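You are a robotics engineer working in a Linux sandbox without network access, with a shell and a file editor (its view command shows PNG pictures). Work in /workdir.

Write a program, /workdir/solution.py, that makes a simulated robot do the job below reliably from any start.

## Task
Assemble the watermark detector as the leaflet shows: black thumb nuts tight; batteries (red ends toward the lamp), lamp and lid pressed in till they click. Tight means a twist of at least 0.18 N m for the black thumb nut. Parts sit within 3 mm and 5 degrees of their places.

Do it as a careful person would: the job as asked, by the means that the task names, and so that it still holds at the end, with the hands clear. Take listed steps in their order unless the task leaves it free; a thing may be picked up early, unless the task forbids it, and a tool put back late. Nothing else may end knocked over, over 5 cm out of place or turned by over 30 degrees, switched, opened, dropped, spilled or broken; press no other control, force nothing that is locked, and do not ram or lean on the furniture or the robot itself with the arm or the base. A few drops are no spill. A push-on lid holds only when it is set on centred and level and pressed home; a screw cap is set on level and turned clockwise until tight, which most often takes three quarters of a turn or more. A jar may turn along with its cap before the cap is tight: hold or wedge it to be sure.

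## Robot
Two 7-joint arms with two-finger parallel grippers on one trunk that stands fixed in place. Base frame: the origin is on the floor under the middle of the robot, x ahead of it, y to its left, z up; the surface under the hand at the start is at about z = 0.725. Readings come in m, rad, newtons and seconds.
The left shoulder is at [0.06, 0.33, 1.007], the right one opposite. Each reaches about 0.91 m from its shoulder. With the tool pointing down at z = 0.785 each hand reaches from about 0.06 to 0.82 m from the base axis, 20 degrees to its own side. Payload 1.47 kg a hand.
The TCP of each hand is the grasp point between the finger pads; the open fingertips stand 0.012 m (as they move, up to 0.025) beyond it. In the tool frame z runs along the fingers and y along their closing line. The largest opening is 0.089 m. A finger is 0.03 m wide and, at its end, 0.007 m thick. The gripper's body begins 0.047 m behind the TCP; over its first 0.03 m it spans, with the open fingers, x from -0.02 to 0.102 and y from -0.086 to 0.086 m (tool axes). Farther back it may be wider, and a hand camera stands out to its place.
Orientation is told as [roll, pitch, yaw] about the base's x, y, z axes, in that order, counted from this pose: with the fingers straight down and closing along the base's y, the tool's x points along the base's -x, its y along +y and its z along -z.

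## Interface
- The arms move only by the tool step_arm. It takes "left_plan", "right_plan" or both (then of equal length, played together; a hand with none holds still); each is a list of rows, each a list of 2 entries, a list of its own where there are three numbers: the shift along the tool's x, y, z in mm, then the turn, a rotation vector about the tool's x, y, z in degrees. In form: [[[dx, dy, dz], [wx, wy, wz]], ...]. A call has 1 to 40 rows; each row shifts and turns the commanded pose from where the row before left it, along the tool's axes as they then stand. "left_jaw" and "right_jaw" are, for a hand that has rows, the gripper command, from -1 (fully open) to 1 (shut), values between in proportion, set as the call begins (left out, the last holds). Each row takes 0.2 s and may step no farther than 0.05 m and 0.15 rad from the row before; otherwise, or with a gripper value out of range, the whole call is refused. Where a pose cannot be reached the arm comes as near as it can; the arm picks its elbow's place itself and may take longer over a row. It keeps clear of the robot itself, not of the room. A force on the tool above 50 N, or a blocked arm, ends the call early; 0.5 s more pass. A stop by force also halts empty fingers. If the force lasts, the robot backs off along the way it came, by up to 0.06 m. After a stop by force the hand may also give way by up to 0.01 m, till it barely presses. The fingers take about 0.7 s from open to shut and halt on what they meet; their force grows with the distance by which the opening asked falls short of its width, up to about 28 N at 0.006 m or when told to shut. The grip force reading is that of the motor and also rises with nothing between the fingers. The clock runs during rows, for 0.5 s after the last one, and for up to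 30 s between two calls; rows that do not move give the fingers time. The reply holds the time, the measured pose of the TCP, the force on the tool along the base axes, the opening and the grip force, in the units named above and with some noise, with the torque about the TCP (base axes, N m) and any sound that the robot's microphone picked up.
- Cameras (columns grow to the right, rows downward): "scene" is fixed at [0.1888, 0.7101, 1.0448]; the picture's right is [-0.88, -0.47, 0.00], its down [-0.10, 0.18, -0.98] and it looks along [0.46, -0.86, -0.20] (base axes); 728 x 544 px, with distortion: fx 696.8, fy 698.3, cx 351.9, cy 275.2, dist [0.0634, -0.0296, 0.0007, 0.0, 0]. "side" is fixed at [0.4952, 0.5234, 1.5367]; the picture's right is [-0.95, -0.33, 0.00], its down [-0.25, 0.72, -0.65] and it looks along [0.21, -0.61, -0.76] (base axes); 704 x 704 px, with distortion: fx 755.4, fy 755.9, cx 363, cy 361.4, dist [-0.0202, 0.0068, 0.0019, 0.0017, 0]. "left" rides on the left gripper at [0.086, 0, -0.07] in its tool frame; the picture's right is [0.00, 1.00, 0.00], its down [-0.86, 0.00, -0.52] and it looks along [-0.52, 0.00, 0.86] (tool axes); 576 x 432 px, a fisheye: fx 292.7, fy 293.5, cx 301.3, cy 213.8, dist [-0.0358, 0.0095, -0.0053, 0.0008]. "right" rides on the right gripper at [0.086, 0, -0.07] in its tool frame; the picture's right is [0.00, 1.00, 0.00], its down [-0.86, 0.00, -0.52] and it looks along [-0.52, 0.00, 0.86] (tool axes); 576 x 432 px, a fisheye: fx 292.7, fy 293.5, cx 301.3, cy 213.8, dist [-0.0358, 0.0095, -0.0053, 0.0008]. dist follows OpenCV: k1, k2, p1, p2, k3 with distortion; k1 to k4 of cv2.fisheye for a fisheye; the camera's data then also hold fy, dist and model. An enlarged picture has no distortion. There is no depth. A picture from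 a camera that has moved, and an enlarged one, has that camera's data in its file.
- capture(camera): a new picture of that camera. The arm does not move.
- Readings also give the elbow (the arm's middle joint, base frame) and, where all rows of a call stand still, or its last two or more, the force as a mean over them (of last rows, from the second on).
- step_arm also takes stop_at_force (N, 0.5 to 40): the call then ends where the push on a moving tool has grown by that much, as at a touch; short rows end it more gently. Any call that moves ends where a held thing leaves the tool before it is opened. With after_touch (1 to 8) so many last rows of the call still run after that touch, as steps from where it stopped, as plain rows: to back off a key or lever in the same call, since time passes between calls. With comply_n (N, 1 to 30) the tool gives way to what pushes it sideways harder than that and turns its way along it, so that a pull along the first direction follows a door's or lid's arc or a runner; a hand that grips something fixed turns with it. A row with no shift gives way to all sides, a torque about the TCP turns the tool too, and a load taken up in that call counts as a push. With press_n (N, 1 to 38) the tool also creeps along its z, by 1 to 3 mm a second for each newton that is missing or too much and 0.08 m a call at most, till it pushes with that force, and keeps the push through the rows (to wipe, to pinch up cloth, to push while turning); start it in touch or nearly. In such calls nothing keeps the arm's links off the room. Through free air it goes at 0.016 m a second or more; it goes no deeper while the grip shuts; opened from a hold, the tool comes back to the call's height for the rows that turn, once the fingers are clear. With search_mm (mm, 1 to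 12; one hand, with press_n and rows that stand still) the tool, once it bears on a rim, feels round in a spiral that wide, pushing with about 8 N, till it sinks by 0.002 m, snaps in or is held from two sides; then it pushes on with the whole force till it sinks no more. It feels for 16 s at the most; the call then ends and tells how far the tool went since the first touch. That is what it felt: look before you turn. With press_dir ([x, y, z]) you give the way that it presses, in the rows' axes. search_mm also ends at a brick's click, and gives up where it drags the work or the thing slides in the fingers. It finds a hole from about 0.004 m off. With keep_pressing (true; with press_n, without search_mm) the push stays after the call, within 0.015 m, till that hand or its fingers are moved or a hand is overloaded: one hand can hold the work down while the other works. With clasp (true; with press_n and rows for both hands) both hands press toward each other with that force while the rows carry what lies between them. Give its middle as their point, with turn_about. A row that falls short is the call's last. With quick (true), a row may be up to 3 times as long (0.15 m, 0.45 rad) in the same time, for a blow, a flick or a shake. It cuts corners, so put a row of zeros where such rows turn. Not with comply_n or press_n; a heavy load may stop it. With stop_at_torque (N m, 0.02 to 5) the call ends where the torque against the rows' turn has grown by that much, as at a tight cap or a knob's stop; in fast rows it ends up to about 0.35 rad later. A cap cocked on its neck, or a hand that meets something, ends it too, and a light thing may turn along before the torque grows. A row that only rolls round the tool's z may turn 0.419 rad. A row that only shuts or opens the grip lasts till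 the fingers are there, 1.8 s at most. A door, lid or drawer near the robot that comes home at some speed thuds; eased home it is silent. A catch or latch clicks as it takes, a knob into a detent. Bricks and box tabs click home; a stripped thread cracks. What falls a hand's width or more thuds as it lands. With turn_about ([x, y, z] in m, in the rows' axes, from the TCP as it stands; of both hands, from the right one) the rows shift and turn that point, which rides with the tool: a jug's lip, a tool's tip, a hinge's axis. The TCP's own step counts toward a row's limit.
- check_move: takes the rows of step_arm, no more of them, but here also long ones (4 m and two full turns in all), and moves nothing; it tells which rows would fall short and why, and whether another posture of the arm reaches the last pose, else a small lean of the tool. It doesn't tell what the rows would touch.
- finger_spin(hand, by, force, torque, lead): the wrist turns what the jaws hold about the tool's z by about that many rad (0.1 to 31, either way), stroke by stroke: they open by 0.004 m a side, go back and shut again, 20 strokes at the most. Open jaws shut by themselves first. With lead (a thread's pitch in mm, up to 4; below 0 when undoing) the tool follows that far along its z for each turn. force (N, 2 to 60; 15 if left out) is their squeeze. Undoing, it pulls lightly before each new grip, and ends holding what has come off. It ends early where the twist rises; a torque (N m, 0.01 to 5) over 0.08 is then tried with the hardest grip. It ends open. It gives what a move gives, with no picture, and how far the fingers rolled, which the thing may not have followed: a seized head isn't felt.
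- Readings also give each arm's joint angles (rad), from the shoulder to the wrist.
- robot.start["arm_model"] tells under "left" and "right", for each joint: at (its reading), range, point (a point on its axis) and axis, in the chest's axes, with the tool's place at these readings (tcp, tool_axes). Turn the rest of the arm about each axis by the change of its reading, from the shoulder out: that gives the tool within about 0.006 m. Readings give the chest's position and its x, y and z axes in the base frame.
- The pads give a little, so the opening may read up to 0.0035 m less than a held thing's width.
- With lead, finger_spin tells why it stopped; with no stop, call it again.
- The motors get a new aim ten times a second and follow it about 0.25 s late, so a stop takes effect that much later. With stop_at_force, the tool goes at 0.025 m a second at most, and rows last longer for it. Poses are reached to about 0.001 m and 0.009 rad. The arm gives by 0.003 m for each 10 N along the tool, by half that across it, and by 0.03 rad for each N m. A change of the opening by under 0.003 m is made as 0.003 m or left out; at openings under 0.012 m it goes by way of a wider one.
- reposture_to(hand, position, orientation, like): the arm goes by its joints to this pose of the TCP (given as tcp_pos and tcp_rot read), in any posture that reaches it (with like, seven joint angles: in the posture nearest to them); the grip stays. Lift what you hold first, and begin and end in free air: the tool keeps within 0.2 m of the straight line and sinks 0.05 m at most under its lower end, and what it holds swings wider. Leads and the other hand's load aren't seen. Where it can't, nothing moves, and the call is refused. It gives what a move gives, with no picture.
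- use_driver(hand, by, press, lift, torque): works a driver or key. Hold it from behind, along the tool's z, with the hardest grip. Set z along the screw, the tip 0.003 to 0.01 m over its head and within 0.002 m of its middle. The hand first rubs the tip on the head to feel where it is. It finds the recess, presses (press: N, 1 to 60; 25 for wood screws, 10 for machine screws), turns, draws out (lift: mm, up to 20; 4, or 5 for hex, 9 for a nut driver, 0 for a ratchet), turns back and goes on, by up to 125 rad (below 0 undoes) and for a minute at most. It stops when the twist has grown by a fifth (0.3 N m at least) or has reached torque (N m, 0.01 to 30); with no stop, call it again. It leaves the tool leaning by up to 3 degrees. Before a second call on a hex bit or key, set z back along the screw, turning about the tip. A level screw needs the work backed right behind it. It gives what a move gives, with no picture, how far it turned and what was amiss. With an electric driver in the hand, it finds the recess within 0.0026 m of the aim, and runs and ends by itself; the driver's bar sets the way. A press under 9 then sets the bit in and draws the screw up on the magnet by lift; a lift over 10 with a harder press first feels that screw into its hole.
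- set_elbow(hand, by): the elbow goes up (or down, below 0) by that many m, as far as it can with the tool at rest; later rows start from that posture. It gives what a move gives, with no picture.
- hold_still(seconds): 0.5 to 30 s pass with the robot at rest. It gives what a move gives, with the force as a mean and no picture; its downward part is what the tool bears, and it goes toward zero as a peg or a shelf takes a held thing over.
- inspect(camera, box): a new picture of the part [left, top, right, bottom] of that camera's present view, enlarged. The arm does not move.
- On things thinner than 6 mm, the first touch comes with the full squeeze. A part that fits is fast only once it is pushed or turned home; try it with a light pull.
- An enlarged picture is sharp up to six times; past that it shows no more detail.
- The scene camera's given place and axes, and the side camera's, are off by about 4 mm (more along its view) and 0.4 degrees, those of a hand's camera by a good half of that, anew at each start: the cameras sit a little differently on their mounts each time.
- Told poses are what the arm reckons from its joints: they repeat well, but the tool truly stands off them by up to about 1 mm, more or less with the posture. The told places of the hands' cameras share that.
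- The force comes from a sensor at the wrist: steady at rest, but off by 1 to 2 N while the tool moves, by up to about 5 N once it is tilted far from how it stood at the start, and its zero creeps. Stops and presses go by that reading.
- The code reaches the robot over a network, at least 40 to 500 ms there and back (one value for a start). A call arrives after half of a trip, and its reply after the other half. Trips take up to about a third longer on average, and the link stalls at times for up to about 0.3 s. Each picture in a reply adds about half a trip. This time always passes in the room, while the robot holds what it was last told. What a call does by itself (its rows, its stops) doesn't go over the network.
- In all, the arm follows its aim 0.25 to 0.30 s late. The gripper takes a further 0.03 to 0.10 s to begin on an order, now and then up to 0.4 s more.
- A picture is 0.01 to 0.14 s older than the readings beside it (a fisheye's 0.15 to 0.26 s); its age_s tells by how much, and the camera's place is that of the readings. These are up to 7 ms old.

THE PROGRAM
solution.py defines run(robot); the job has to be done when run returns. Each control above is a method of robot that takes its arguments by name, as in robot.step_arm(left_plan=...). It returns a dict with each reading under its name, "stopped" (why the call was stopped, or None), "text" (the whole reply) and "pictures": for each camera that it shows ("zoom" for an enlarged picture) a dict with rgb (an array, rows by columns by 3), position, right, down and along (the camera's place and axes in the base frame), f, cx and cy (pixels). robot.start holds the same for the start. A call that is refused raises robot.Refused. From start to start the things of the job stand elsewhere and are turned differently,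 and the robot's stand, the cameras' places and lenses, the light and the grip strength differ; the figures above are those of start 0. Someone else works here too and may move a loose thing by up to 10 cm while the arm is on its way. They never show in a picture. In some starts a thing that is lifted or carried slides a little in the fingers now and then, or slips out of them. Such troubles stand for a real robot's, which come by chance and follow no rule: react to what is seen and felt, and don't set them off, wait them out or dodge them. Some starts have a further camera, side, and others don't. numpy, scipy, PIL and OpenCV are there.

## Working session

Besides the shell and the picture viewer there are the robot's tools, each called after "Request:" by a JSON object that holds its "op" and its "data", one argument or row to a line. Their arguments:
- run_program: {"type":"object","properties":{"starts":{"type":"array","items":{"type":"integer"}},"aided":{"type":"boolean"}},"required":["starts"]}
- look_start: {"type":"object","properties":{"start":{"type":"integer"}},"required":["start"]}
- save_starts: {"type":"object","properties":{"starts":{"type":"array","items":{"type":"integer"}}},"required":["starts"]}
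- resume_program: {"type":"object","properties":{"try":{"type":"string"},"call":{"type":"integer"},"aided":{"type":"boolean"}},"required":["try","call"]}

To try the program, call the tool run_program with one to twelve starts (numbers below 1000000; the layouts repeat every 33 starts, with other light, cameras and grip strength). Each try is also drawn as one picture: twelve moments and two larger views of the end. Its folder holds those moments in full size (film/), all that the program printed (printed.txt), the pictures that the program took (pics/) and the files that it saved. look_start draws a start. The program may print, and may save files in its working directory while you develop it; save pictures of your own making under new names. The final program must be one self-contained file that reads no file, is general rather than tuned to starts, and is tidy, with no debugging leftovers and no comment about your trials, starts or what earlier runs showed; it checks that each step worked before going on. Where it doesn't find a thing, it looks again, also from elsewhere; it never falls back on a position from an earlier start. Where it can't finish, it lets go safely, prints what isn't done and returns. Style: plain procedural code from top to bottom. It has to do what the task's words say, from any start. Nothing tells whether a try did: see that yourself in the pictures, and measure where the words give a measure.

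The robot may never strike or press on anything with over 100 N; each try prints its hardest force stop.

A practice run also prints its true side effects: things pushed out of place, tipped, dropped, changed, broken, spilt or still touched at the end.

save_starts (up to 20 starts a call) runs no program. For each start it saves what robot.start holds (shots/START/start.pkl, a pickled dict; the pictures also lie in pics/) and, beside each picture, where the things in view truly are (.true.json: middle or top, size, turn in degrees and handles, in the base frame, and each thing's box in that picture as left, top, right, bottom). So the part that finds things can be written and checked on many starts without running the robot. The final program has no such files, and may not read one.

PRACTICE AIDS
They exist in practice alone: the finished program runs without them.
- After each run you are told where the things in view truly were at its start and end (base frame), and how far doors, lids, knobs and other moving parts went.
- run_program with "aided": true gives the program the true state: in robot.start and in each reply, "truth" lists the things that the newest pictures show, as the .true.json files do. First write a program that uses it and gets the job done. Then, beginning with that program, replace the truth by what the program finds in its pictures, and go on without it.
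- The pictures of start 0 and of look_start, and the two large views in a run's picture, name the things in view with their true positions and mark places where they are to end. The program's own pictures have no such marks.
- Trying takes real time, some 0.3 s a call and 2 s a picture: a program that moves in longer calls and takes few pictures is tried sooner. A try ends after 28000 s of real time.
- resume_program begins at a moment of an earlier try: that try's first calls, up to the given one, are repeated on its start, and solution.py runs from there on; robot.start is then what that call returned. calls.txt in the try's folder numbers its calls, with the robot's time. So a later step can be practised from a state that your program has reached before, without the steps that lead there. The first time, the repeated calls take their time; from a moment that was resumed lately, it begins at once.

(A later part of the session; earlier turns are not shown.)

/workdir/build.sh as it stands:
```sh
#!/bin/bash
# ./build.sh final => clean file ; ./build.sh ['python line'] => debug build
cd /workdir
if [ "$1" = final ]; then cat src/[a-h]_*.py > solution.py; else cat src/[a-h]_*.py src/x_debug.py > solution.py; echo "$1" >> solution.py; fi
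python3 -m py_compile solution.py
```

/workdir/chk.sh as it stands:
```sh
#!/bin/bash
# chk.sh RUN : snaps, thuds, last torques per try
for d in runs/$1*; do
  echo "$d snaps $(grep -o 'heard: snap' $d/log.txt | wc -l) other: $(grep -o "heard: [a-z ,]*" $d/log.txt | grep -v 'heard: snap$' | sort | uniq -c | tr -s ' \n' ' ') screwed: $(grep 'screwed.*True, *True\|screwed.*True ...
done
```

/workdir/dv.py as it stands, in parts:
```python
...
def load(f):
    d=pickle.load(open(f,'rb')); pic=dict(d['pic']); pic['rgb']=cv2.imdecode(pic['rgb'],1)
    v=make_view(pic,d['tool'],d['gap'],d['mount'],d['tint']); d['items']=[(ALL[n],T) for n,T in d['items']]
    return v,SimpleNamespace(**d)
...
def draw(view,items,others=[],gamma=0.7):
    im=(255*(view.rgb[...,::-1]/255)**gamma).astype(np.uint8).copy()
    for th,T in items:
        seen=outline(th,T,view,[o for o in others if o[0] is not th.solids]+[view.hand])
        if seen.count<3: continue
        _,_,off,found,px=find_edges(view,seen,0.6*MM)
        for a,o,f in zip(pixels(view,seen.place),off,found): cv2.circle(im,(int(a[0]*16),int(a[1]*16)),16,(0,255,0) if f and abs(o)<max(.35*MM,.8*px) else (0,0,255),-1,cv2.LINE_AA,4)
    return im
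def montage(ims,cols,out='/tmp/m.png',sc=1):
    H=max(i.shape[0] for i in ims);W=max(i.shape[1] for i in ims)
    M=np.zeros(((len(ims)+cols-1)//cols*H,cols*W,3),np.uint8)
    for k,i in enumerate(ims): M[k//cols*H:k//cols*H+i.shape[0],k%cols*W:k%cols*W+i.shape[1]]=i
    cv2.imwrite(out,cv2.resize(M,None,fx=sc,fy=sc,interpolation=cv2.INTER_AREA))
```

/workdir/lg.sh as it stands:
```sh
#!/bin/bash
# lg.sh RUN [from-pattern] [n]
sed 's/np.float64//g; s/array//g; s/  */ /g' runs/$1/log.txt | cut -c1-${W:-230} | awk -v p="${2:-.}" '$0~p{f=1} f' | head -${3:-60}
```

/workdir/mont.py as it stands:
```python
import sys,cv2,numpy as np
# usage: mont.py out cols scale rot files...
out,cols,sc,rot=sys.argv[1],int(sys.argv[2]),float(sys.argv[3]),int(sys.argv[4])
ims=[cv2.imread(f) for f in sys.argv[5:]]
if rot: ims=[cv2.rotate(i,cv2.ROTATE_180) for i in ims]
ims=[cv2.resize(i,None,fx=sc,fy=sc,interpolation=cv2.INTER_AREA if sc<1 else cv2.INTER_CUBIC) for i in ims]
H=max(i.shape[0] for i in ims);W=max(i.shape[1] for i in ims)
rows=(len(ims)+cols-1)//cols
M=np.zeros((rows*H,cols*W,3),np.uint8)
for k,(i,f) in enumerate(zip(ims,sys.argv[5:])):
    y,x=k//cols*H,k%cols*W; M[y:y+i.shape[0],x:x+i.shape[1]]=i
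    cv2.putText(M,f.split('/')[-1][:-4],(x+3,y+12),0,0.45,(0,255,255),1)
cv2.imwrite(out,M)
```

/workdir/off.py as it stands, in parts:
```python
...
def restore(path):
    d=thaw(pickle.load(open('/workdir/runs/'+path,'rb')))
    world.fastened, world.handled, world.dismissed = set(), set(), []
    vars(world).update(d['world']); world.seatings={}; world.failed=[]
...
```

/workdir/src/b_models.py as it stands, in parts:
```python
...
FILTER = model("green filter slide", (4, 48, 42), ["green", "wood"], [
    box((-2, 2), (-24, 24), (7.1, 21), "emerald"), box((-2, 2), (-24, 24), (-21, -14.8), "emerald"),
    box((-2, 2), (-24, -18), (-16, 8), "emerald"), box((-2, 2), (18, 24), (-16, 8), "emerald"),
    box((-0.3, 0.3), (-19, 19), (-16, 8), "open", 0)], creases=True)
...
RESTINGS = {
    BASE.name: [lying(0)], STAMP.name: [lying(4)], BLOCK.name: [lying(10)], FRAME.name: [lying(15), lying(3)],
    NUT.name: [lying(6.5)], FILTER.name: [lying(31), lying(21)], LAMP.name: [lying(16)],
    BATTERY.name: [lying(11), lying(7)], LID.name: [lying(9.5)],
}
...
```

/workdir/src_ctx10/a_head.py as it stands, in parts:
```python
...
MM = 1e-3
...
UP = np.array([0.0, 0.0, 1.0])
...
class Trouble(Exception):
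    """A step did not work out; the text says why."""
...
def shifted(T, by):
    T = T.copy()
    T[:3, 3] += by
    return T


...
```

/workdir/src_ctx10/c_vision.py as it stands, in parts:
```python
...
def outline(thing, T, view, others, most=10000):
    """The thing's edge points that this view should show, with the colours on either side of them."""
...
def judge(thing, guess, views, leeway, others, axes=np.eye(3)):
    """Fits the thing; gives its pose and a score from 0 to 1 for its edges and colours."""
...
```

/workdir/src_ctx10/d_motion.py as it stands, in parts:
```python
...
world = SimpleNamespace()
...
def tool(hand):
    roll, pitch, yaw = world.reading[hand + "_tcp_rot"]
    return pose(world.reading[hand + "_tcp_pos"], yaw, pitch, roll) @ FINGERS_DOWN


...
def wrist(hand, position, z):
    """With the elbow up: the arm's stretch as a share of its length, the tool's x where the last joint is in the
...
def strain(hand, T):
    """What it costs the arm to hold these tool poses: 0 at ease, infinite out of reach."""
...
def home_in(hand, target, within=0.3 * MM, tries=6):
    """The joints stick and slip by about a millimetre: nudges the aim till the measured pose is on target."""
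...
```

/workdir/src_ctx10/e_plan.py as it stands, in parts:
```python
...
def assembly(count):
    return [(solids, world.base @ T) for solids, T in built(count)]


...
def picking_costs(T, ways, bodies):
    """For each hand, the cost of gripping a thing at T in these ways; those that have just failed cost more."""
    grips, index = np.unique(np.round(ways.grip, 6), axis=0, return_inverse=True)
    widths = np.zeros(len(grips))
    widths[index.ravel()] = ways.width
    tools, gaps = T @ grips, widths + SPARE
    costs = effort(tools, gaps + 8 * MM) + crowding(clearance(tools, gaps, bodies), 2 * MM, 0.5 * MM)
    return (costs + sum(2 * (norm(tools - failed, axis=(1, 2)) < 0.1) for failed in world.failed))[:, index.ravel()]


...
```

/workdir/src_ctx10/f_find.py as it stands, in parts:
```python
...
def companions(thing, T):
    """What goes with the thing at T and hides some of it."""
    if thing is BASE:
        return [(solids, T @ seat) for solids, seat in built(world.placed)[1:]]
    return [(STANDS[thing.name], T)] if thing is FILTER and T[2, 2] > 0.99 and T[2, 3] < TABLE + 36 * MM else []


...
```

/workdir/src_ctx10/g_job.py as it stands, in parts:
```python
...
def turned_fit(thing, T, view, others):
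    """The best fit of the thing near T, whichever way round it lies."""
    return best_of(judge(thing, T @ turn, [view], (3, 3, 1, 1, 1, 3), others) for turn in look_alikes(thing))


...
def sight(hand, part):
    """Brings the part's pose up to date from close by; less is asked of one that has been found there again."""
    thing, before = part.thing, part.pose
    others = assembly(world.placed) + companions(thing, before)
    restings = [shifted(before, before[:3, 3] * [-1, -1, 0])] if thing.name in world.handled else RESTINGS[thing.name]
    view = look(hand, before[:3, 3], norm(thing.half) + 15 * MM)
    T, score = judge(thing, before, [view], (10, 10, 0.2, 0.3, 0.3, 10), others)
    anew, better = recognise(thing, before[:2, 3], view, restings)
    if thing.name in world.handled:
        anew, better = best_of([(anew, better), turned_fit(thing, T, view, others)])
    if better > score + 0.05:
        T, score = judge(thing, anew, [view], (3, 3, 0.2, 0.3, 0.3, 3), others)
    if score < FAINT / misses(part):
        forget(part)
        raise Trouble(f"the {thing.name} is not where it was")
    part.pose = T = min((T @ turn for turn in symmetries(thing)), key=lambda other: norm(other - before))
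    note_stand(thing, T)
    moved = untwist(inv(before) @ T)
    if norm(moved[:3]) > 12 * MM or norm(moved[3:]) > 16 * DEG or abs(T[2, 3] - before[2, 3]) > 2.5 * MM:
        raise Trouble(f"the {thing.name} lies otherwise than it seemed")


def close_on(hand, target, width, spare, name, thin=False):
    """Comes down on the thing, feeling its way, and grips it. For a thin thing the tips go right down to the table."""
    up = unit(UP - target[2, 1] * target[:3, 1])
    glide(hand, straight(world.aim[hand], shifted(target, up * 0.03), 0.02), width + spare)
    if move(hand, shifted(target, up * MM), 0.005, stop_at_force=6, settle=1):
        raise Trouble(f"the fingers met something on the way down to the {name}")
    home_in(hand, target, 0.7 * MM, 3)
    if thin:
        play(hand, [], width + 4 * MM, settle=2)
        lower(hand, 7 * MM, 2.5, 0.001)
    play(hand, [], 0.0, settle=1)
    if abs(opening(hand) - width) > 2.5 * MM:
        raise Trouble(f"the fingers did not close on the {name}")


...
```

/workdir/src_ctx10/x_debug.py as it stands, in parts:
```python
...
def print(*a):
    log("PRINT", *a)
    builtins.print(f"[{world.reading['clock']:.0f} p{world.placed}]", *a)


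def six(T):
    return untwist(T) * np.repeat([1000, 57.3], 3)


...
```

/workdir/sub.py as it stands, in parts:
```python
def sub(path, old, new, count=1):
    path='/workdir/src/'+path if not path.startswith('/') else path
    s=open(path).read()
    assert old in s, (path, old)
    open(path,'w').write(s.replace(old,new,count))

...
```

View /workdir/runs/040_start206/film.png

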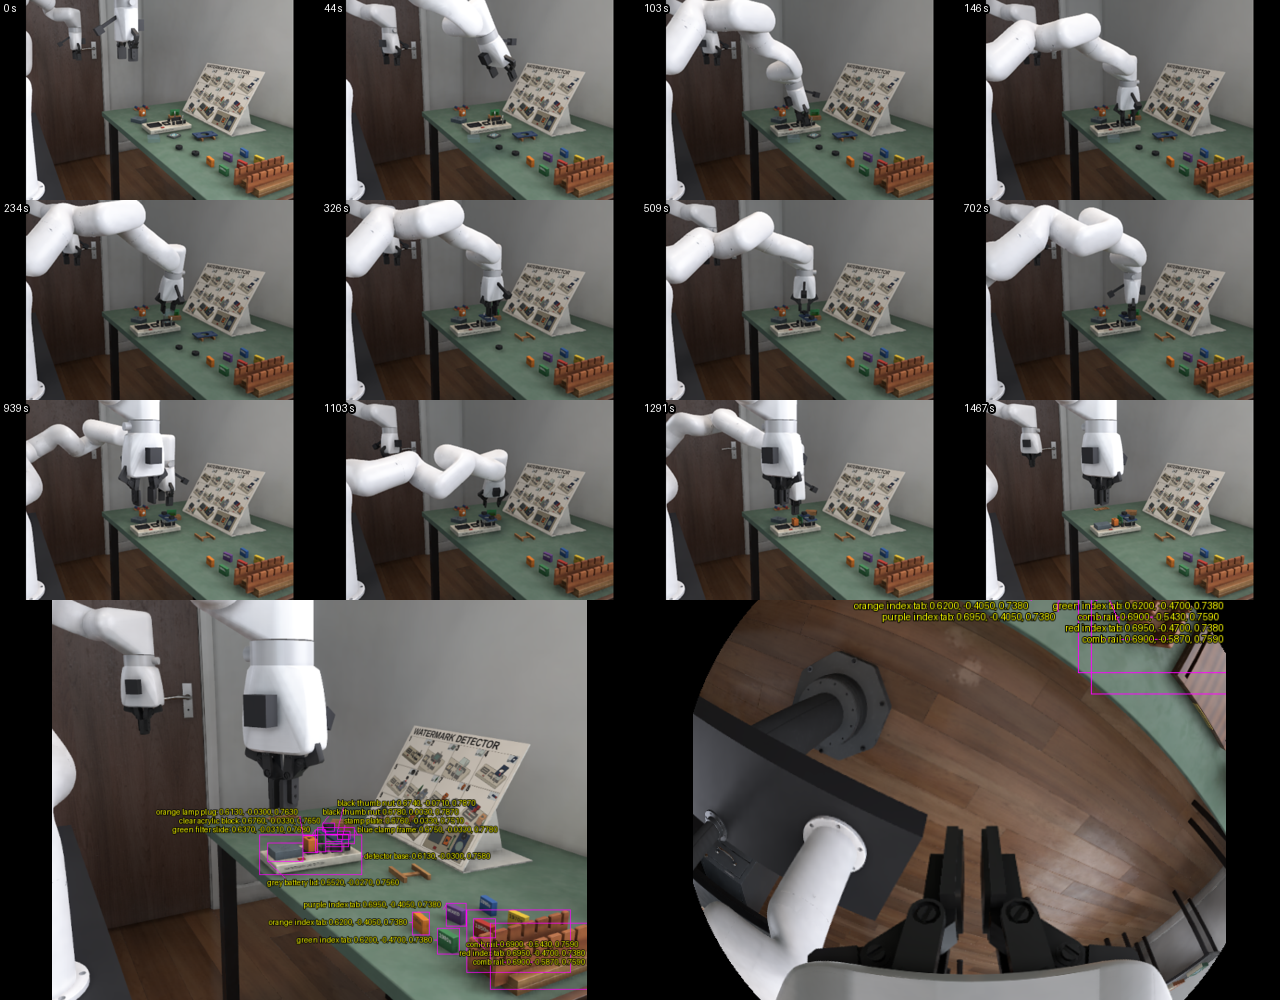

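```bash
cd /workdir && d=runs/040_start206; python3 mont.py /tmp/m.png 3 1.0 0 $d/v083_fathom.jpg $d/v084_fathom.jpg $d/v085_sight.jpg $d/v086_sight.jpg $d/v090_sight.jpg $d/v091_sight.jpg; grep -n "^\[10[0-3][0-9] " $d/log.txt | cut -c1-420 | head -20; grep -n "^\[44[3-9]\|^ *44[3-9]" $d/calls.txt | cut -c1-300 | head
```

```text
169:[1000 #443]   fathom ['v083_fathom', 'v084_fathom'] green filter slide [760.  80.] score 0.5965 (array([761.31,  74.34, 756.03]), 'up', array([-0.09,  0.01,  1.  ]), 'heading', -108)
170:[1000 #443]   FOUND green filter slide [761.31  74.34 756.03] -108
171:[1000 #443]   way ('right', np.float64(3.39), 'w', 48, 'grip', array([   9.19,    0.  ,   35.34,   -0.  , -150.01,    0.  ]), 'part', array([761.31,  74.34, 756.03]), 'goal', None)
172:[1000 #443]   calibrated  right ['right', 'left'] [-0.49 -0.14 -0.78  0.11  0.16  0.1 ]
173:[1023 #446]   sight  v085_sight green filter slide [0.73 1.   0.56 0.81 0.55 0.56 1.  ] at [759.72  70.46 756.  ] 72 base None
174:[1025 #447]     play right 2 {} tcp [756.3  64.3 826.2] F [-0.7, 0.8, -0.9] T [-0.02, -0.11, -0.05] gap 0.0591 gf 0.1 j7 -0.91 ['right hand out of reach, approached as far as the arm can: row 2 (row 2: the arm is stretched; short by 0.005 ']
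175:[1026 #448]     play right 7 {'stop_at_force': 6} tcp [755.4  63.6 821.8] F [-0.3, 0.8, -0.5] T [-0.04, -0.05, -0.03] gap 0.0591 gf 0.0 j7 -0.90 ['right hand out of reach, approached as far as the arm can: row 2 (row 2: the arm is stretched; short by 0.005 ']
176:[1028 #449]     play right 6 {'stop_at_force': 12} tcp [755.8  63.7 817.7] F [0.0, 0.6, -0.6] T [0.0, 0.0, 0.0] gap 0.0591 gf 0.1 j7 -0.90 ['right hand out of reach, approached as far as the arm can: row 2 (row 2: the arm is stretched; short by 0.005 ']
177:[1029 #450]     play right 6 {'stop_at_force': 12} tcp [754.5  63.  813.1] F [-0.3, 0.8, -0.7] T [-0.04, -0.06, -0.03] gap 0.0591 gf 0.1 j7 -0.90 ['right hand out of reach, approached as far as the arm can: row 2 (row 2: the arm is stretched; short by 0.005 ']
178:[1030 #451]     play right 5 {'stop_at_force': 12} tcp [753.2  62.9 808.7] F [-0.3, 0.6, -0.6] T [-0.01, -0.06, -0.02] gap 0.0591 gf 0.0 j7 -0.90 ['right hand out of reach, approached as far as the arm can: row 2 (row 2: the arm is stretched; short by 0.005 ']
179:[1032 #452] PRINT Trouble: the fingers did not close on the green filter slide
180:[1037 #455]     play right 6 {} tcp [751.5  61.  862.8] F [0.0, 0.8, -0.4] T [-0.05, -0.01, 0.0] gap 0.0081 gf 0.0 j7 -0.87 ['right hand out of reach, approached as far as the arm can: row 6 (row 6: the arm is stretched; short by 0.012 ']
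181:[1037 #455] STEP 5 green filter slide
182:[1037 #455]   way ('left', np.float64(3.84), 'w', 4, 'grip', array([   0.  ,   -8.95,   35.6 , -119.28, -119.28,  -15.7 ]), 'part', array([759.72,  70.47, 756.03]), 'goal', None)
183:[1037 #455]   calibrated  left ['right', 'left'] [ 2.36  1.01  0.65 -0.08 -0.07 -0.07]
443:443 1000.4 s inspect
444:444 1017.3 s step_arm
445:445 1023.0 s step_arm
446:446 1023.3 s inspect
447:447 1025.0 s step_arm
448:448 1026.2 s step_arm
449:449 1027.6 s step_arm
```

View /tmp/m.png

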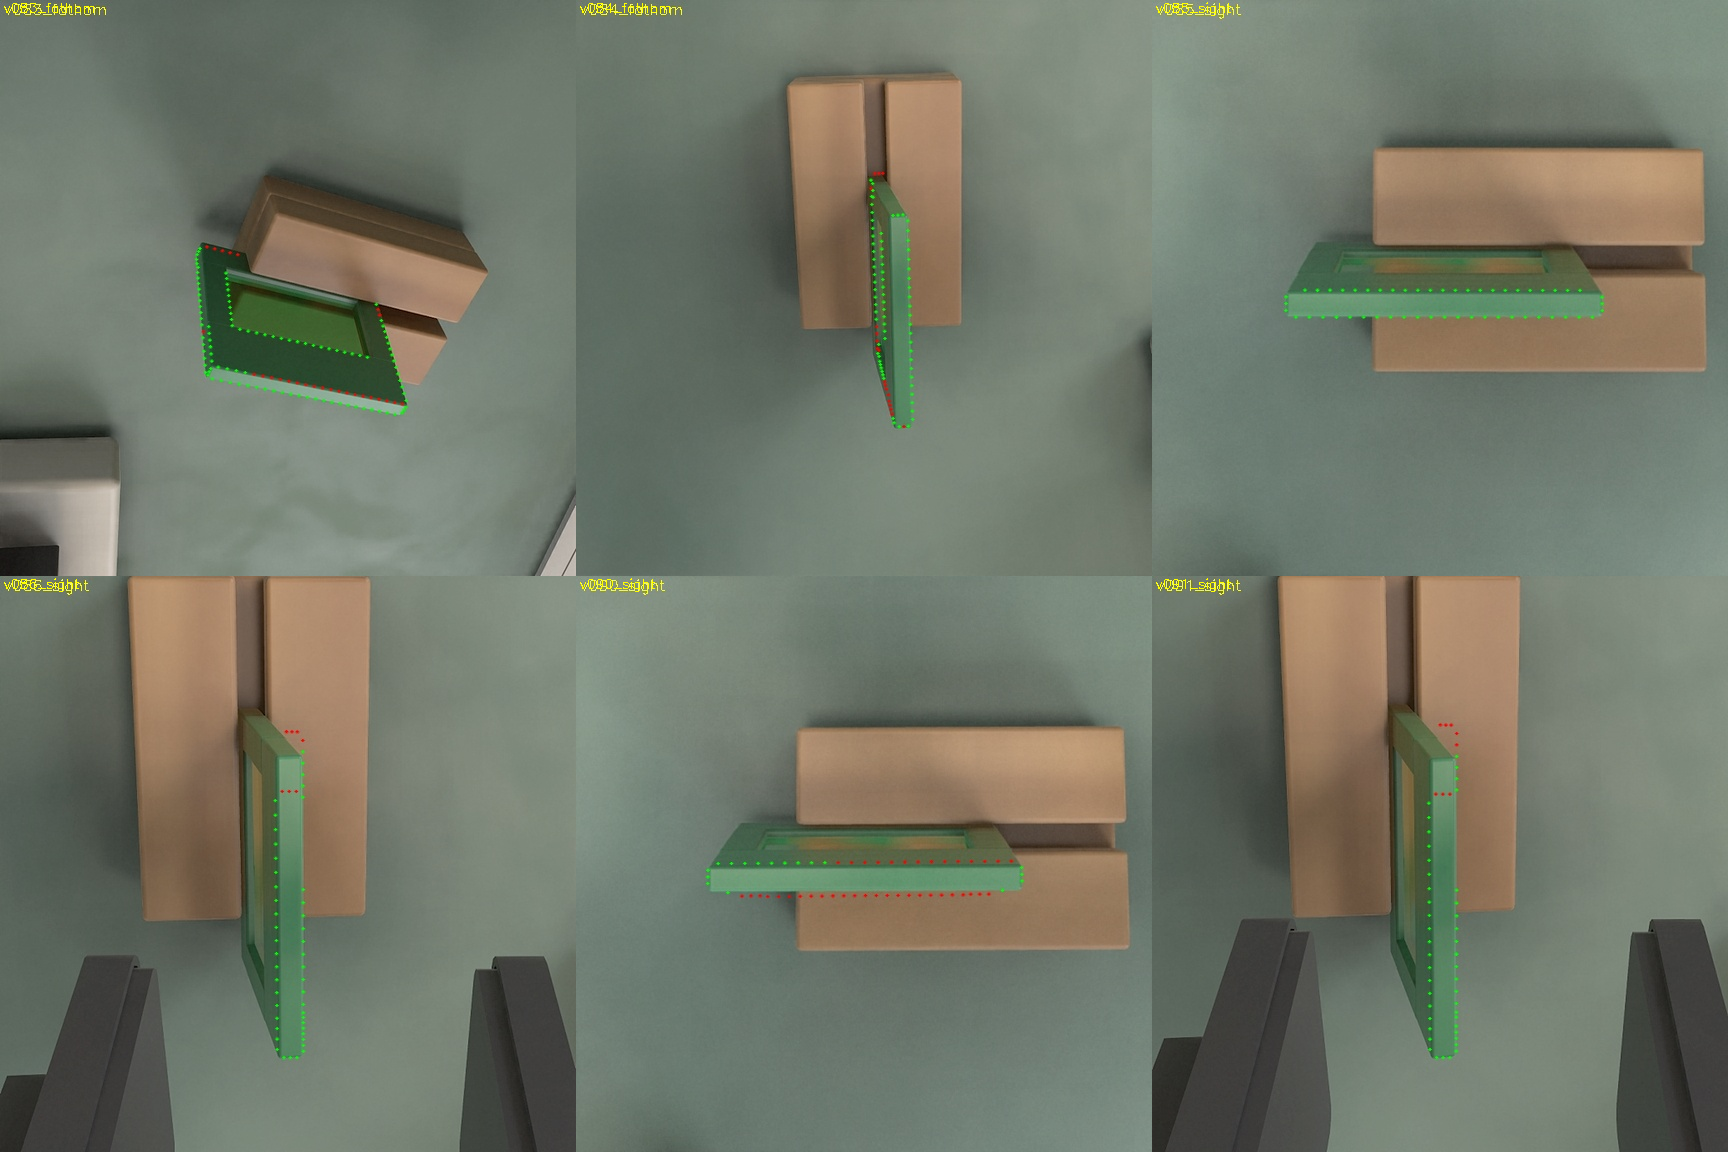

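```bash
cd /workdir && for d in runs/03[3-9]* runs/040*; do n=$(grep -c "out of reach" $d/log.txt); [ $n -gt 0 ] && echo "$d $n: $(grep "out of reach" $d/log.txt | sed -E 's/^\[([0-9]+) #[0-9]+\] +play (left|right) ([0-9]+) .*tcp (\[[^]]*\]).*\(row [0-9]+: ([^;)]*)(; short by ([0-9.]*))?.*/\1 \2 \4 \5 \7/' | cut -c1-70 | head -3 | tr '\n' '|')"; done; cat off.py | head -40
```

```text
runs/033_start102 1: 637 left [715.8 -66.7 895.5] joint 1 at its end (1 is at the shou'] |
runs/039_start189 1: 426 right [516.7  88.2 876.2] joint 1 at its end (1 is at the sho'] |
runs/040_start206 12: 1025 right [756.3  64.3 826.2] the arm is stretched 0.005|1026 right [755.4  63.6 821.8] the arm is stretched 0.005|1028 right [755.8  63.7 817.7] the arm is stretched 0.005|
exec(open('/workdir/dv.py').read())
_x=open('/workdir/src/x_debug.py').read()
exec(_x[_x.index('def freeze'):_x.index('def checkpoint')])
def restore(path):
    d=thaw(pickle.load(open('/workdir/runs/'+path,'rb')))
    world.fastened, world.handled, world.dismissed = set(), set(), []
    vars(world).update(d['world']); world.seatings={}; world.failed=[]
def picture():
    im=np.stack([world.bare*120,(room_map(surroundings()+assembly(0))>0)*200,world.paper*150],-1).astype(np.uint8)
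    for j,x in enumerate(world.leaflets):
        if x<1.09: im[int((x-MAP_LOW[0])/MAP_STEP),j]=255
    im[footprint(assembly(0))]=(255,0,255)
    im[footprint(surroundings())]=(0,0,255)
    return im[::-1,::-1]grep: runs/035_start141/log.txt: No such file or directory
bash: [: -gt: unary operator expected
```

```bash
cd /workdir && cat dv.py | head -40; cat > t26.py <<'E'
exec(open('/workdir/off.py').read())
import glob
for name in ['v085_sight','v090_sight']:
    d=pickle.load(open('runs/040_start206/'+name+'.pkl','rb'))
    T=d['tool']
    print(T.round(3))
    for dz in (0,-0.02,-0.05):
        print(dz, wrist('right',T[:3,3]+UP*dz,T[:3,2]), strain('right',shifted(T,UP*dz)))
E
python3 t26.py; grep -n "joint" runs/040_start206/log.txt | head -3; ls runs/040_start206 | grep -v "^v" | head -30
```

```text
import glob,pickle,json,time,sys
exec(''.join(open(f).read() for f in sorted(glob.glob('/workdir/src/[a-g]_*.py'))))
np.set_printoptions(precision=2, suppress=True, linewidth=250)
ALL={t.name:t for t in (BASE,STAMP,BLOCK,FRAME,NUT,FILTER,LAMP,BATTERY,LID)}
def load(f):
    d=pickle.load(open(f,'rb')); pic=dict(d['pic']); pic['rgb']=cv2.imdecode(pic['rgb'],1)
    v=make_view(pic,d['tool'],d['gap'],d['mount'],d['tint']); d['items']=[(ALL[n],T) for n,T in d['items']]
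    return v,SimpleNamespace(**d)
def six(T): return untwist(T)*np.repeat([1000,57.3],3)
def draw(view,items,others=[],gamma=0.7):
    im=(255*(view.rgb[...,::-1]/255)**gamma).astype(np.uint8).copy()
    for th,T in items:
        seen=outline(th,T,view,[o for o in others if o[0] is not th.solids]+[view.hand])
        if seen.count<3: continue
        _,_,off,found,px=find_edges(view,seen,0.6*MM)
        for a,o,f in zip(pixels(view,seen.place),off,found): cv2.circle(im,(int(a[0]*16),int(a[1]*16)),16,(0,255,0) if f and abs(o)<max(.35*MM,.8*px) else (0,0,255),-1,cv2.LINE_AA,4)
    return im
def montage(ims,cols,out='/tmp/m.png',sc=1):
    H=max(i.shape[0] for i in ims);W=max(i.shape[1] for i in ims)
    M=np.zeros(((len(ims)+cols-1)//cols*H,cols*W,3),np.uint8)
    for k,i in enumerate(ims): M[k//cols*H:k//cols*H+i.shape[0],k%cols*W:k%cols*W+i.shape[1]]=i
    cv2.imwrite(out,cv2.resize(M,None,fx=sc,fy=sc,interpolation=cv2.INTER_AREA))
[[ 0.24  0.95  0.18  0.76]
 [ 0.78 -0.3   0.55  0.06]
 [ 0.58  0.01 -0.82  0.84]
 [ 0.    0.    0.    1.  ]]
0 (np.float64(0.9745898876076543), array([0.97, 0.02, 0.23]), np.float64(0.7417000814977044)) 1.1147471901913564
-0.02 (np.float64(0.9747370220216529), array([ 0.98, -0.  ,  0.22]), np.float64(0.7249696575616099)) 1.1184255505413216
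-0.05 (np.float64(0.9766250541089403), array([ 0.98, -0.02,  0.2 ]), np.float64(0.7035179282304855)) 1.165626352723506
[[ 0.24  0.95  0.18  0.76]
 [ 0.76 -0.31  0.57  0.06]
 [ 0.6  -0.   -0.8   0.84]
 [ 0.    0.    0.    1.  ]]
0 (np.float64(0.971759166934057), array([ 0.98, -0.03,  0.21]), np.float64(0.7330349571004737)) 1.0439791733514225
-0.02 (np.float64(0.9721073817989901), array([ 0.98, -0.04,  0.19]), np.float64(0.7172077630468798)) 1.0526845449747524
-0.05 (np.float64(0.9742781663344573), array([ 0.98, -0.07,  0.18]), np.float64(0.6969413217755885)) 1.106954158361431
calls.txt
cp_0.pk
cp_1.pk
cp_2.pk
cp_3.pk
cp_4.pk
cp_5.pk
cp_6.pk
cp_7.pk
cp_8.pk
cp_9.pk
film
film.png
log.txt
pics
printed.txt
solution.py
```

```bash
cd /workdir && cat > t27.py <<'E'
exec(open('/workdir/off.py').read())
restore('040_start206/cp_5.pk')
ims=[]
for prior,names in (('v083_fathom',['v085_sight','v086_sight']),('v088_fathom',['v090_sight','v091_sight'])):
    v,d=load('runs/040_start206/'+prior+'.pkl')
    before=[T for th,T in d.items if th is FILTER][0]
    print(before.round(3))
    for n in names:
        view,_=load('runs/040_start206/'+n+'.pkl')
        for others in (assembly(5)+companions(FILTER,before), assembly(5)):
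            T,score=judge(FILTER,before,[view],(10,10,0.2,0.3,0.3,10),others)
            T2,s2=turned_fit(FILTER,T,view,others)
            print(n,len(others),round(score,2),six(inv(before)@T),'turned',round(s2,2),six(inv(before)@T2), outline(FILTER,T,view,others).count, outline(FILTER,T2,view,others).count)
            ims.append(draw(view,[(FILTER,T)],others))
montage(ims,4,sc=0.7)
E
python3 t27.py
```

```text
[[-0.3   0.95 -0.04  0.76]
 [-0.95 -0.3  -0.09  0.07]
 [-0.1   0.01  0.99  0.76]
 [ 0.    0.    0.    1.  ]]
v085_sight 7 0.73 [-0.07 -0.02  0.01 -0.01  0.32  0.35] turned 0.81 [  -0.2     0.      0.18   -1.31    0.13 -179.76] 77 90
v085_sight 6 0.64 [-0.13 -0.01  0.01  0.    0.4   0.18] turned 0.68 [  -0.16    0.01    0.16   -1.08    0.15 -179.7 ] 111 113
v086_sight 7 0.69 [-0.81 -0.44 -0.08  0.03  0.41 -0.35] turned 0.66 [ -0.88  -0.18   0.43   1.67   1.1  179.55] 79 79
v086_sight 6 0.66 [-0.87 -0.46 -0.07  0.03  0.64 -0.44] turned 0.66 [ -0.94  -0.2    0.4    2.01   1.18 179.51] 107 107
[[-0.3   0.95 -0.04  0.76]
 [-0.94 -0.3  -0.12  0.07]
 [-0.12  0.    0.99  0.76]
 [ 0.    0.    0.    1.  ]]
v090_sight 7 0.55 [ 0.16  0.11  0.03 -0.04  0.02  0.36] turned 0.53 [  -0.33    0.1     0.1    -2.03   -0.09 -179.31] 93 90
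v090_sight 6 0.58 [ 0.4   0.12  0.04 -0.   -0.46  0.03] turned 0.71 [ 0.4  -2.43 -0.02 90.07 -1.56  1.69] 90 66
v091_sight 7 0.55 [-0.6   0.21 -0.07  0.02 -0.13 -0.22] turned 0.69 [ -0.47   0.14   0.13  -1.14   0.87 179.66] 79 79
v091_sight 6 0.64 [-0.48  0.17 -0.06  0.01 -0.44 -0.38] turned 0.67 [ -0.53   0.33   0.37  -1.08   0.5  179.67] 107 107
```

View /tmp/m.png

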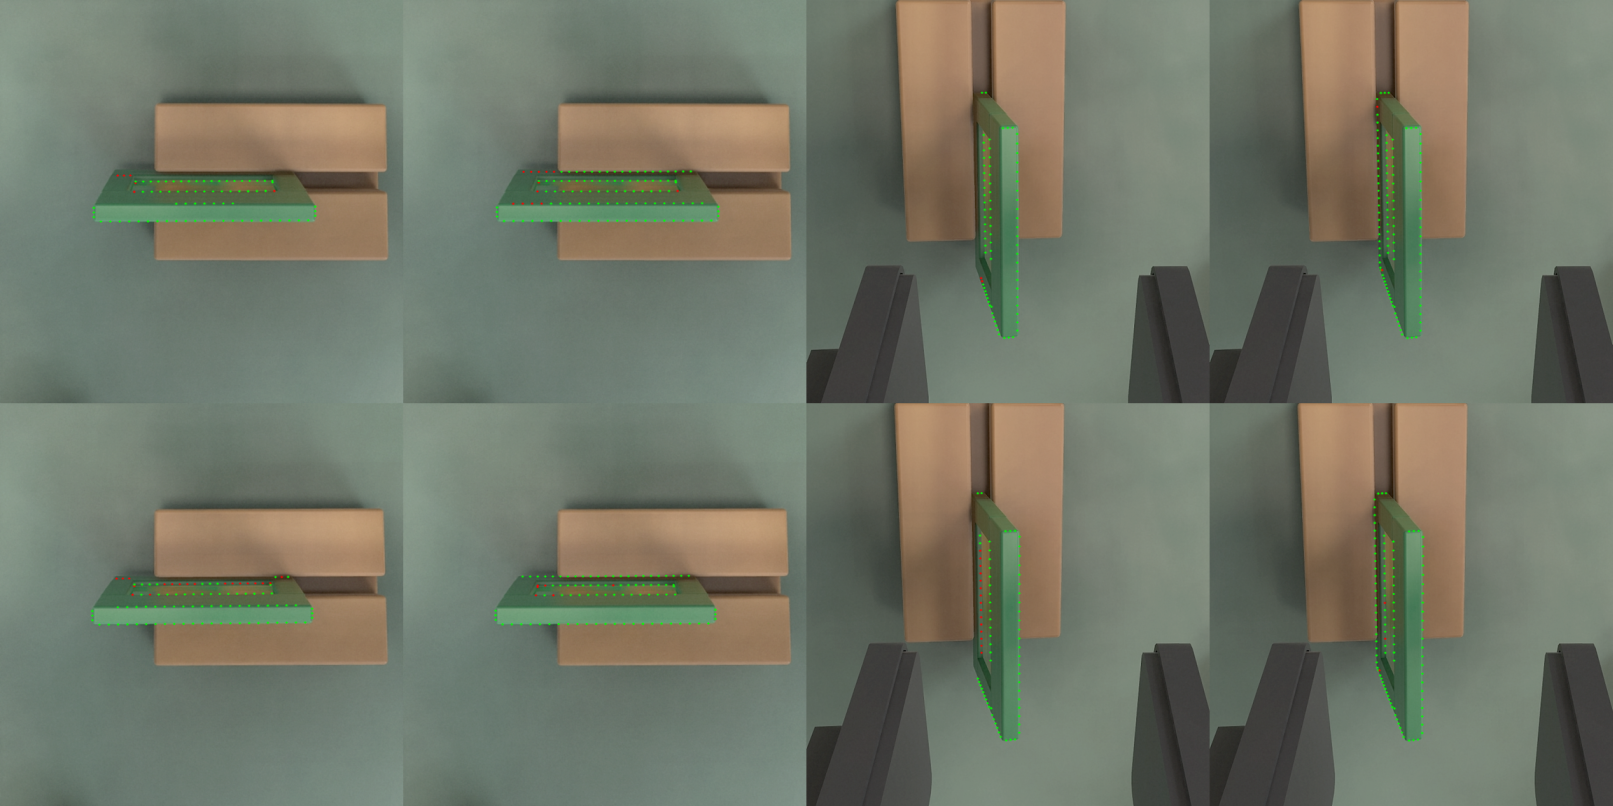

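```bash
cd /workdir && PYTHONPATH=. python3 - <<'E'
from sub import sub
sub('g_job.py', '''    """Brings the part's pose up to date from close by; less is asked of one that has been found there again."""
    thing, before = part.thing, part.pose
    others = assembly(world.placed) + companions(thing, before)
    restings = [shifted(before, before[:3, 3] * [-1, -1, 0])] if thing.name in world.handled else RESTINGS[thing.name]
''', '''    """Brings the part's pose up to date from close by; less is asked of one that has been found there again.
    One that leans keeps its lean, which a single view can't tell from its mirror image."""
    thing, before = part.thing, part.pose
    others, restings = assembly(world.placed) + companions(thing, before), RESTINGS[thing.name]
    if thing.name in world.handled:
        restings = [shifted(before, before[:3, 3] * [-1, -1, 0])] if np.abs(before[2, :3]).max() > 0.999 else []
''')
sub('g_job.py', '''    home_in(hand, target, 0.7 * MM, 3)
    if thin:
''', '''    home_in(hand, target, 0.7 * MM, 3)
    if norm(tool(hand)[:3, 3] - target[:3, 3]) > 6 * MM:
        raise Trouble(f"the {hand} hand does not reach the {name}")
    if thin:
''')
sub('e_plan.py', "norm(tools - failed, axis=(1, 2)) < 0.1)", "norm(tools - failed, axis=(1, 2)) < 0.3)")
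E
sed -n 120,222p src/x_debug.py | grep -n "RESUME" ; grep -n "CHECKPOINT 5" runs/040_start206/log.txt; tail -32 src/x_debug.py
```

```text
92:    if RESUME:
93:        begin = lambda r: restore(robot, RESUME)
94:        first, real_carry = int(RESUME.split("_")[-1][:-3]), carry_out
143:[743 #385] CHECKPOINT 5 call 385
hook("carry_out", before=b_step)
hook("choose", after=a_way)
hook("better_place", after=a_way)
hook("shoving", after=lambda w, n, part: log("  SHOVE", part.thing.name, part.pose[:3, 3] * 1000, w and (w.hand, round(w.cost, 2), w.start[:3, 3] * 1000, w.shift * 1000)))
hook("measure", after=a_measure)
hook("lower", after=a_lower)
hook("close_on", after=lambda r, hand, *a: log("  closed", state(hand)))
hook("seat_height", after=lambda r, n: log("  seat_height", r if isinstance(r, str) else r * 1000, best_fit("seat", near_assembly()[:n + 1])))
hook("unwind", before=lambda hand: log("  UNWIND", world.reading[hand + "_joint angles"]), after=lambda r, hand: log("  unwound", world.reading[hand + "_joint angles"]))
hook("screw", after=lambda r, *a: log("  screwed", a, r))
hook("calibrate", after=lambda r, hand: log("  calibrated", r or "", hand, world.calibrated, six(world.mount[hand])))
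hook("slide_base", after=lambda r, way: log("  slid", np.r_[world.base[:3, 3] * 1000, heading(world.base) / DEG], LAST["base"], show("slid", LAST["view"], [(BASE, world.base)], 0)))
hook("fit_base", after=lambda r, view, *a: r and log("  base lost", LAST["base"], show("lost", view, [], 0)))
ATTEMPTS = 7
real_run, real_begin = run, begin


def run(robot):
    global begin, prepare
    t0 = time.time()
    if RESUME:
        begin = lambda r: restore(robot, RESUME)
        first, real_carry = int(RESUME.split("_")[-1][:-3]), carry_out
        prepare = lambda: None
        globals()["carry_out"] = lambda n: n >= first and real_carry(n)
    try:
        real_run(Counting(robot))
    except SystemExit:
        pass
    except Exception:
        print(traceback.format_exc()[-900:])
    log("real seconds", time.time() - t0)
```

```bash
cd /workdir && ./build.sh 'RESUME = "040_start206/cp_5.pk"' && tail -2 solution.py
```

```text
    log("real seconds", time.time() - t0)
RESUME = "040_start206/cp_5.pk"
```

Request:
{"op": "resume_program", "data": {
  "try": "040_start206",
  "call": 385
}}

```text
start 206: the program ran to its end; ended at 1154 s after 184 calls; force stops 0; side effects: none; picture: runs/041_start206/film.png
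truly, at the start (base frame, m): detector base middle [0.671, -0.03, 0.758], turned -3.0 degrees; stamp plate middle [0.649, -0.132, 0.729], turned -71.0 degrees; clear acrylic block middle [0.55, -0.134, 0.735], turned -111.0 degrees; blue clamp frame middle [0.755, -0.203, 0.74], turned -99.0 degrees; green filter slide middle [0.778, 0.071, 0.756], turned -107.0 degrees; black thumb nut middle [0.598, -0.251, 0.731], turned 180.0 degrees; black thumb nut middle [0.622, -0.322, 0.731], turned -121.0 degrees; orange lamp plug middle [0.656, 0.197, 0.741], turned -78.0 degrees; battery middle [0.681, 0.32, 0.736], turned -88.0 degrees; battery middle [0.733, 0.322, 0.736], turned -88.0 degrees; grey battery lid middle [0.598, 0.116, 0.734], turned -63.0 degrees; orange index tab middle [0.62, -0.405, 0.738], turned -99.0 degrees
truly, at the end (base frame, m): detector base middle [0.613, -0.03, 0.758], turned -3.0 degrees; stamp plate middle [0.676, -0.033, 0.751], turned 177.0 degrees; clear acrylic block middle [0.676, -0.033, 0.765], turned 177.0 degrees; blue clamp frame middle [0.675, -0.033, 0.778], turned -3.0 degrees; green filter slide middle [0.637, -0.032, 0.768], turned -3.0 degrees; black thumb nut middle [0.678, 0.003, 0.787], turned 143.0 degrees; black thumb nut middle [0.673, -0.071, 0.787], turned -120.0 degrees; orange lamp plug middle [0.613, -0.03, 0.763], turned -3.0 degrees; battery middle [0.551, -0.036, 0.754], turned -3.0 degrees; grey battery lid middle [0.552, -0.027, 0.756], turned -3.0 degrees; green index tab middle [0.62, -0.47, 0.738], turned -88.0 degrees; orange index tab middle [0.62, -0.405, 0.738], turned -99.0 degrees; comb rail middle [0.69, -0.543, 0.759], turned 0.0 degrees; red index tab middle [0.695, -0.47, 0.738], turned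 -83.0 degrees; purple index tab middle [0.695, -0.405, 0.738], turned -81.0 degrees; comb rail middle [0.69, -0.587, 0.759], turned 0.0 degrees
[793 p5] Trouble: the left hand was stopped on its way (stopped in row 5 (left hand): the held thing left the tool; the commanded pose is now the measured one)
[1150 p10] The detector is assembled.
```

```bash
cd /workdir && W=190 ./lg.sh 041_start206 "held thing" 22; ./chk.sh 041; grep "seat_height.*battery" runs/041_start206/log.txt | cut -c1-200
```

```text
[793 #402] play left 18 {} tcp [753.4 69.5 876.4] F [-0.2, 0.0, 0.4] T [0.01, 0.0, 0.01] gap 0.0 gf 20.4 j7 -0.19 ['stopped in row 5 (left hand): the held thing left the tool; the commanded 
[793 #402] PRINT Trouble: the left hand was stopped on its way (stopped in row 5 (left hand): the held thing left the tool; the commanded pose is now the measured one)
[797 #405] STEP 5 green filter slide
[800 #407] wide v002_wide
[800 #407] calibrated left ['right', 'left'] [ 2.36 0.91 0.73 -0.08 -0.07 -0.07]
[810 #411] fathom ['v003_fathom', 'v004_fathom'] green filter slide [723.4 102. ] score 0.7272 (([717.41, 103.71, 727. ]), 'up', ([1., 0., 0.]), 'heading', 81)
[810 #411] FOUND green filter slide [717.41 103.71 727. ] 81
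[810 #411] way ('left', (8.1), 'w', 42, 'grip', ([ 25.75, -5.29, 0. , 75.74, -58.11, -58.11]), 'part', ([717.41, 103.71, 727. ]), 'goal', (([555., 215.]), 80))
[810 #411] calibrated left ['right', 'left'] [ 2.36 0.91 0.73 -0.08 -0.07 -0.07]
[831 #413] sight v005_sight green filter slide [0.85 0.85 0.73 0.73 0.85 0.42 0.37] at [717.21 103.8 727.06] 12 base None
[840 #418] play left 7 {'stop_at_force': 2.5} tcp [722.4 103.1 751.2] F [-0.2, 0.0, 0.6] T [0.01, -0.01, 0.0] gap 0.0456 gf 0.0 j7 -0.57 ['stopped in row 4 (left hand): the force on the tool
[840 #418] lowered True (0.007, 2.5, 0.001) tcp [722.4 103.1 751.2] F [-0.2, 0.0, 0.6] T [0.01, -0.01, 0.0] gap 0.0456 gf 0.0 j7 -0.57 
[842 #419] closed tcp [722.7 102.9 751.7] F [0.3, 0.1, 2.4] T [0.05, -0.02, 0.02] gap 0.042 gf 28.1 j7 -0.57
[852 #422] play left 12 {'stop_at_force': 4} tcp [561.5 214.1 752.1] F [-0.3, -0.1, 0.9] T [0.02, -0.01, 0.0] gap 0.042 gf 27.7 j7 -0.61 ['stopped in row 11 (left hand): the force on the too
[852 #422] lowered True (0.035, 4, 0.003) tcp [561.5 214.1 752.1] F [-0.3, -0.1, 0.9] T [0.02, -0.01, 0.0] gap 0.042 gf 27.7 j7 -0.61 
[856 #424] way ('right', (4.66), 'w', 48, 'grip', ([ 23.45, 0. , 22.57, -173.88, -0. , 46.59]), 'part', ([555.96, 215.04, 727. ]), 'goal', None)
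[856 #424] calibrated right ['right', 'left'] [-0.49 -0.14 -0.78 0.11 0.16 0.1 ]
[868 #427] sight v006_sight green filter slide [0.98 0.98 0.68 0.98 0.35 0.31] at [556.47 214.7 727.44] 106 base None
[877 #432] play right 7 {'stop_at_force': 2.5} tcp [552.8 192.7 748.4] F [-0.5, 1.1, -0.2] T [0.1, -0.12, -0.07] gap 0.0524 gf 0.1 j7 -2.55 ['stopped in row 5 (right hand): the force on the 
[877 #432] lowered True (0.007, 2.5, 0.001) tcp [552.8 192.7 748.4] F [-0.5, 1.1, -0.2] T [0.1, -0.12, -0.07] gap 0.0524 gf 0.1 j7 -2.55 
[879 #433] closed tcp [552.2 191.9 748.8] F [-0.7, 0.9, -0.3] T [0.11, -0.09, -0.08] gap 0.0479 gf 28.1 j7 -2.55
[888 #436] measure v007_measure green filter slide [0.88 0.93 0.93 0.29 0.26] at [637.59 -31.29 816.36] 177 base 0.94 held [-0.42 0.17 -0.77 0.27 0.37 -0.43] base [613.1 -30.86 725.4 -3.13]
runs/041_start206 snaps 4 other:  screwed:  lowers 14 real 351.
[1003 #494]   seat_height 5.3602 v020_seat battery [0.93 0.93 0.93 0.94 0.19] at [551.46 -35.71 759.78] -4 base 0.87
[1058 #521]   seat_height 6.2415 v025_seat battery [0.48 0.79 0.79 0.84 0.15] at [552.31 -17.83 759.63] -3 base 0.87
[1138 #564]   seat_height 1.2557 v032_seat grey battery lid [0.93 0.92 0.43 0.92] at [552.43 -26.82 757.35] -3 base 0.94
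```

```bash
cd /workdir && ./build.sh 'RESUME = "040_start206/cp_5.pk"
_r = restore
def restore(robot, path):
    _r(robot, path); world.reading = robot.start; world.aim = {h: tool(h) for h in HANDS}; world.robot.n = 405
    part = [p for p in world.loose if p.thing is FILTER][0]; world.handled.add(FILTER.name); forget(part); world.active = "left"' && tail -2 solution.py
```

```text
    _r(robot, path); world.reading = robot.start; world.aim = {h: tool(h) for h in HANDS}; world.robot.n = 405
    part = [p for p in world.loose if p.thing is FILTER][0]; world.handled.add(FILTER.name); forget(part); world.active = "left"
```

Request:
{"op": "resume_program", "data": {
  "try": "040_start206",
  "call": 405
}}

```text
start 206: the program ran to its end; ended at 1298 s after 204 calls; force stops 0; side effects: none; picture: runs/042_start206/film.png
truly, at the start (base frame, m): detector base middle [0.671, -0.03, 0.758], turned -3.0 degrees; stamp plate middle [0.649, -0.132, 0.729], turned -71.0 degrees; clear acrylic block middle [0.55, -0.134, 0.735], turned -111.0 degrees; blue clamp frame middle [0.755, -0.203, 0.74], turned -99.0 degrees; green filter slide middle [0.778, 0.071, 0.756], turned -107.0 degrees; black thumb nut middle [0.598, -0.251, 0.731], turned 180.0 degrees; black thumb nut middle [0.622, -0.322, 0.731], turned -121.0 degrees; orange lamp plug middle [0.656, 0.197, 0.741], turned -78.0 degrees; battery middle [0.681, 0.32, 0.736], turned -88.0 degrees; battery middle [0.733, 0.322, 0.736], turned -88.0 degrees; grey battery lid middle [0.598, 0.116, 0.734], turned -63.0 degrees; orange index tab middle [0.62, -0.405, 0.738], turned -99.0 degrees
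truly, at the end (base frame, m): detector base middle [0.613, -0.03, 0.758], turned -3.0 degrees; stamp plate middle [0.676, -0.033, 0.751], turned 177.0 degrees; clear acrylic block middle [0.676, -0.033, 0.765], turned 177.0 degrees; blue clamp frame middle [0.675, -0.033, 0.778], turned -3.0 degrees; green filter slide middle [0.637, -0.031, 0.768], turned -3.0 degrees; black thumb nut middle [0.678, 0.003, 0.787], turned 143.0 degrees; black thumb nut middle [0.673, -0.071, 0.787], turned -120.0 degrees; orange lamp plug middle [0.613, -0.03, 0.763], turned -3.0 degrees; battery middle [0.552, -0.017, 0.754], turned -3.0 degrees; battery middle [0.551, -0.036, 0.754], turned -3.0 degrees; grey battery lid middle [0.552, -0.027, 0.758], turned -3.0 degrees; green index tab middle [0.62, -0.47, 0.738], turned -88.0 degrees; orange index tab middle [0.62, -0.405, 0.738], turned -99.0 degrees; comb rail middle [0.69, -0.543, 0.759], turned 0.0 degrees; red index tab middle [0.695, -0.47, 0.738], turned -83.0 degrees; purple index tab middle [0.695, -0.405, 0.738], turned -81.0 degrees
[927 p5] Trouble: the green filter slide lies otherwise than it seemed
[940 p5] Trouble: the green filter slide lies otherwise than it seemed
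[945 p5] Trouble: the green filter slide can't be gripped as it seems to lie
[1294 p10] The detector is assembled.
```

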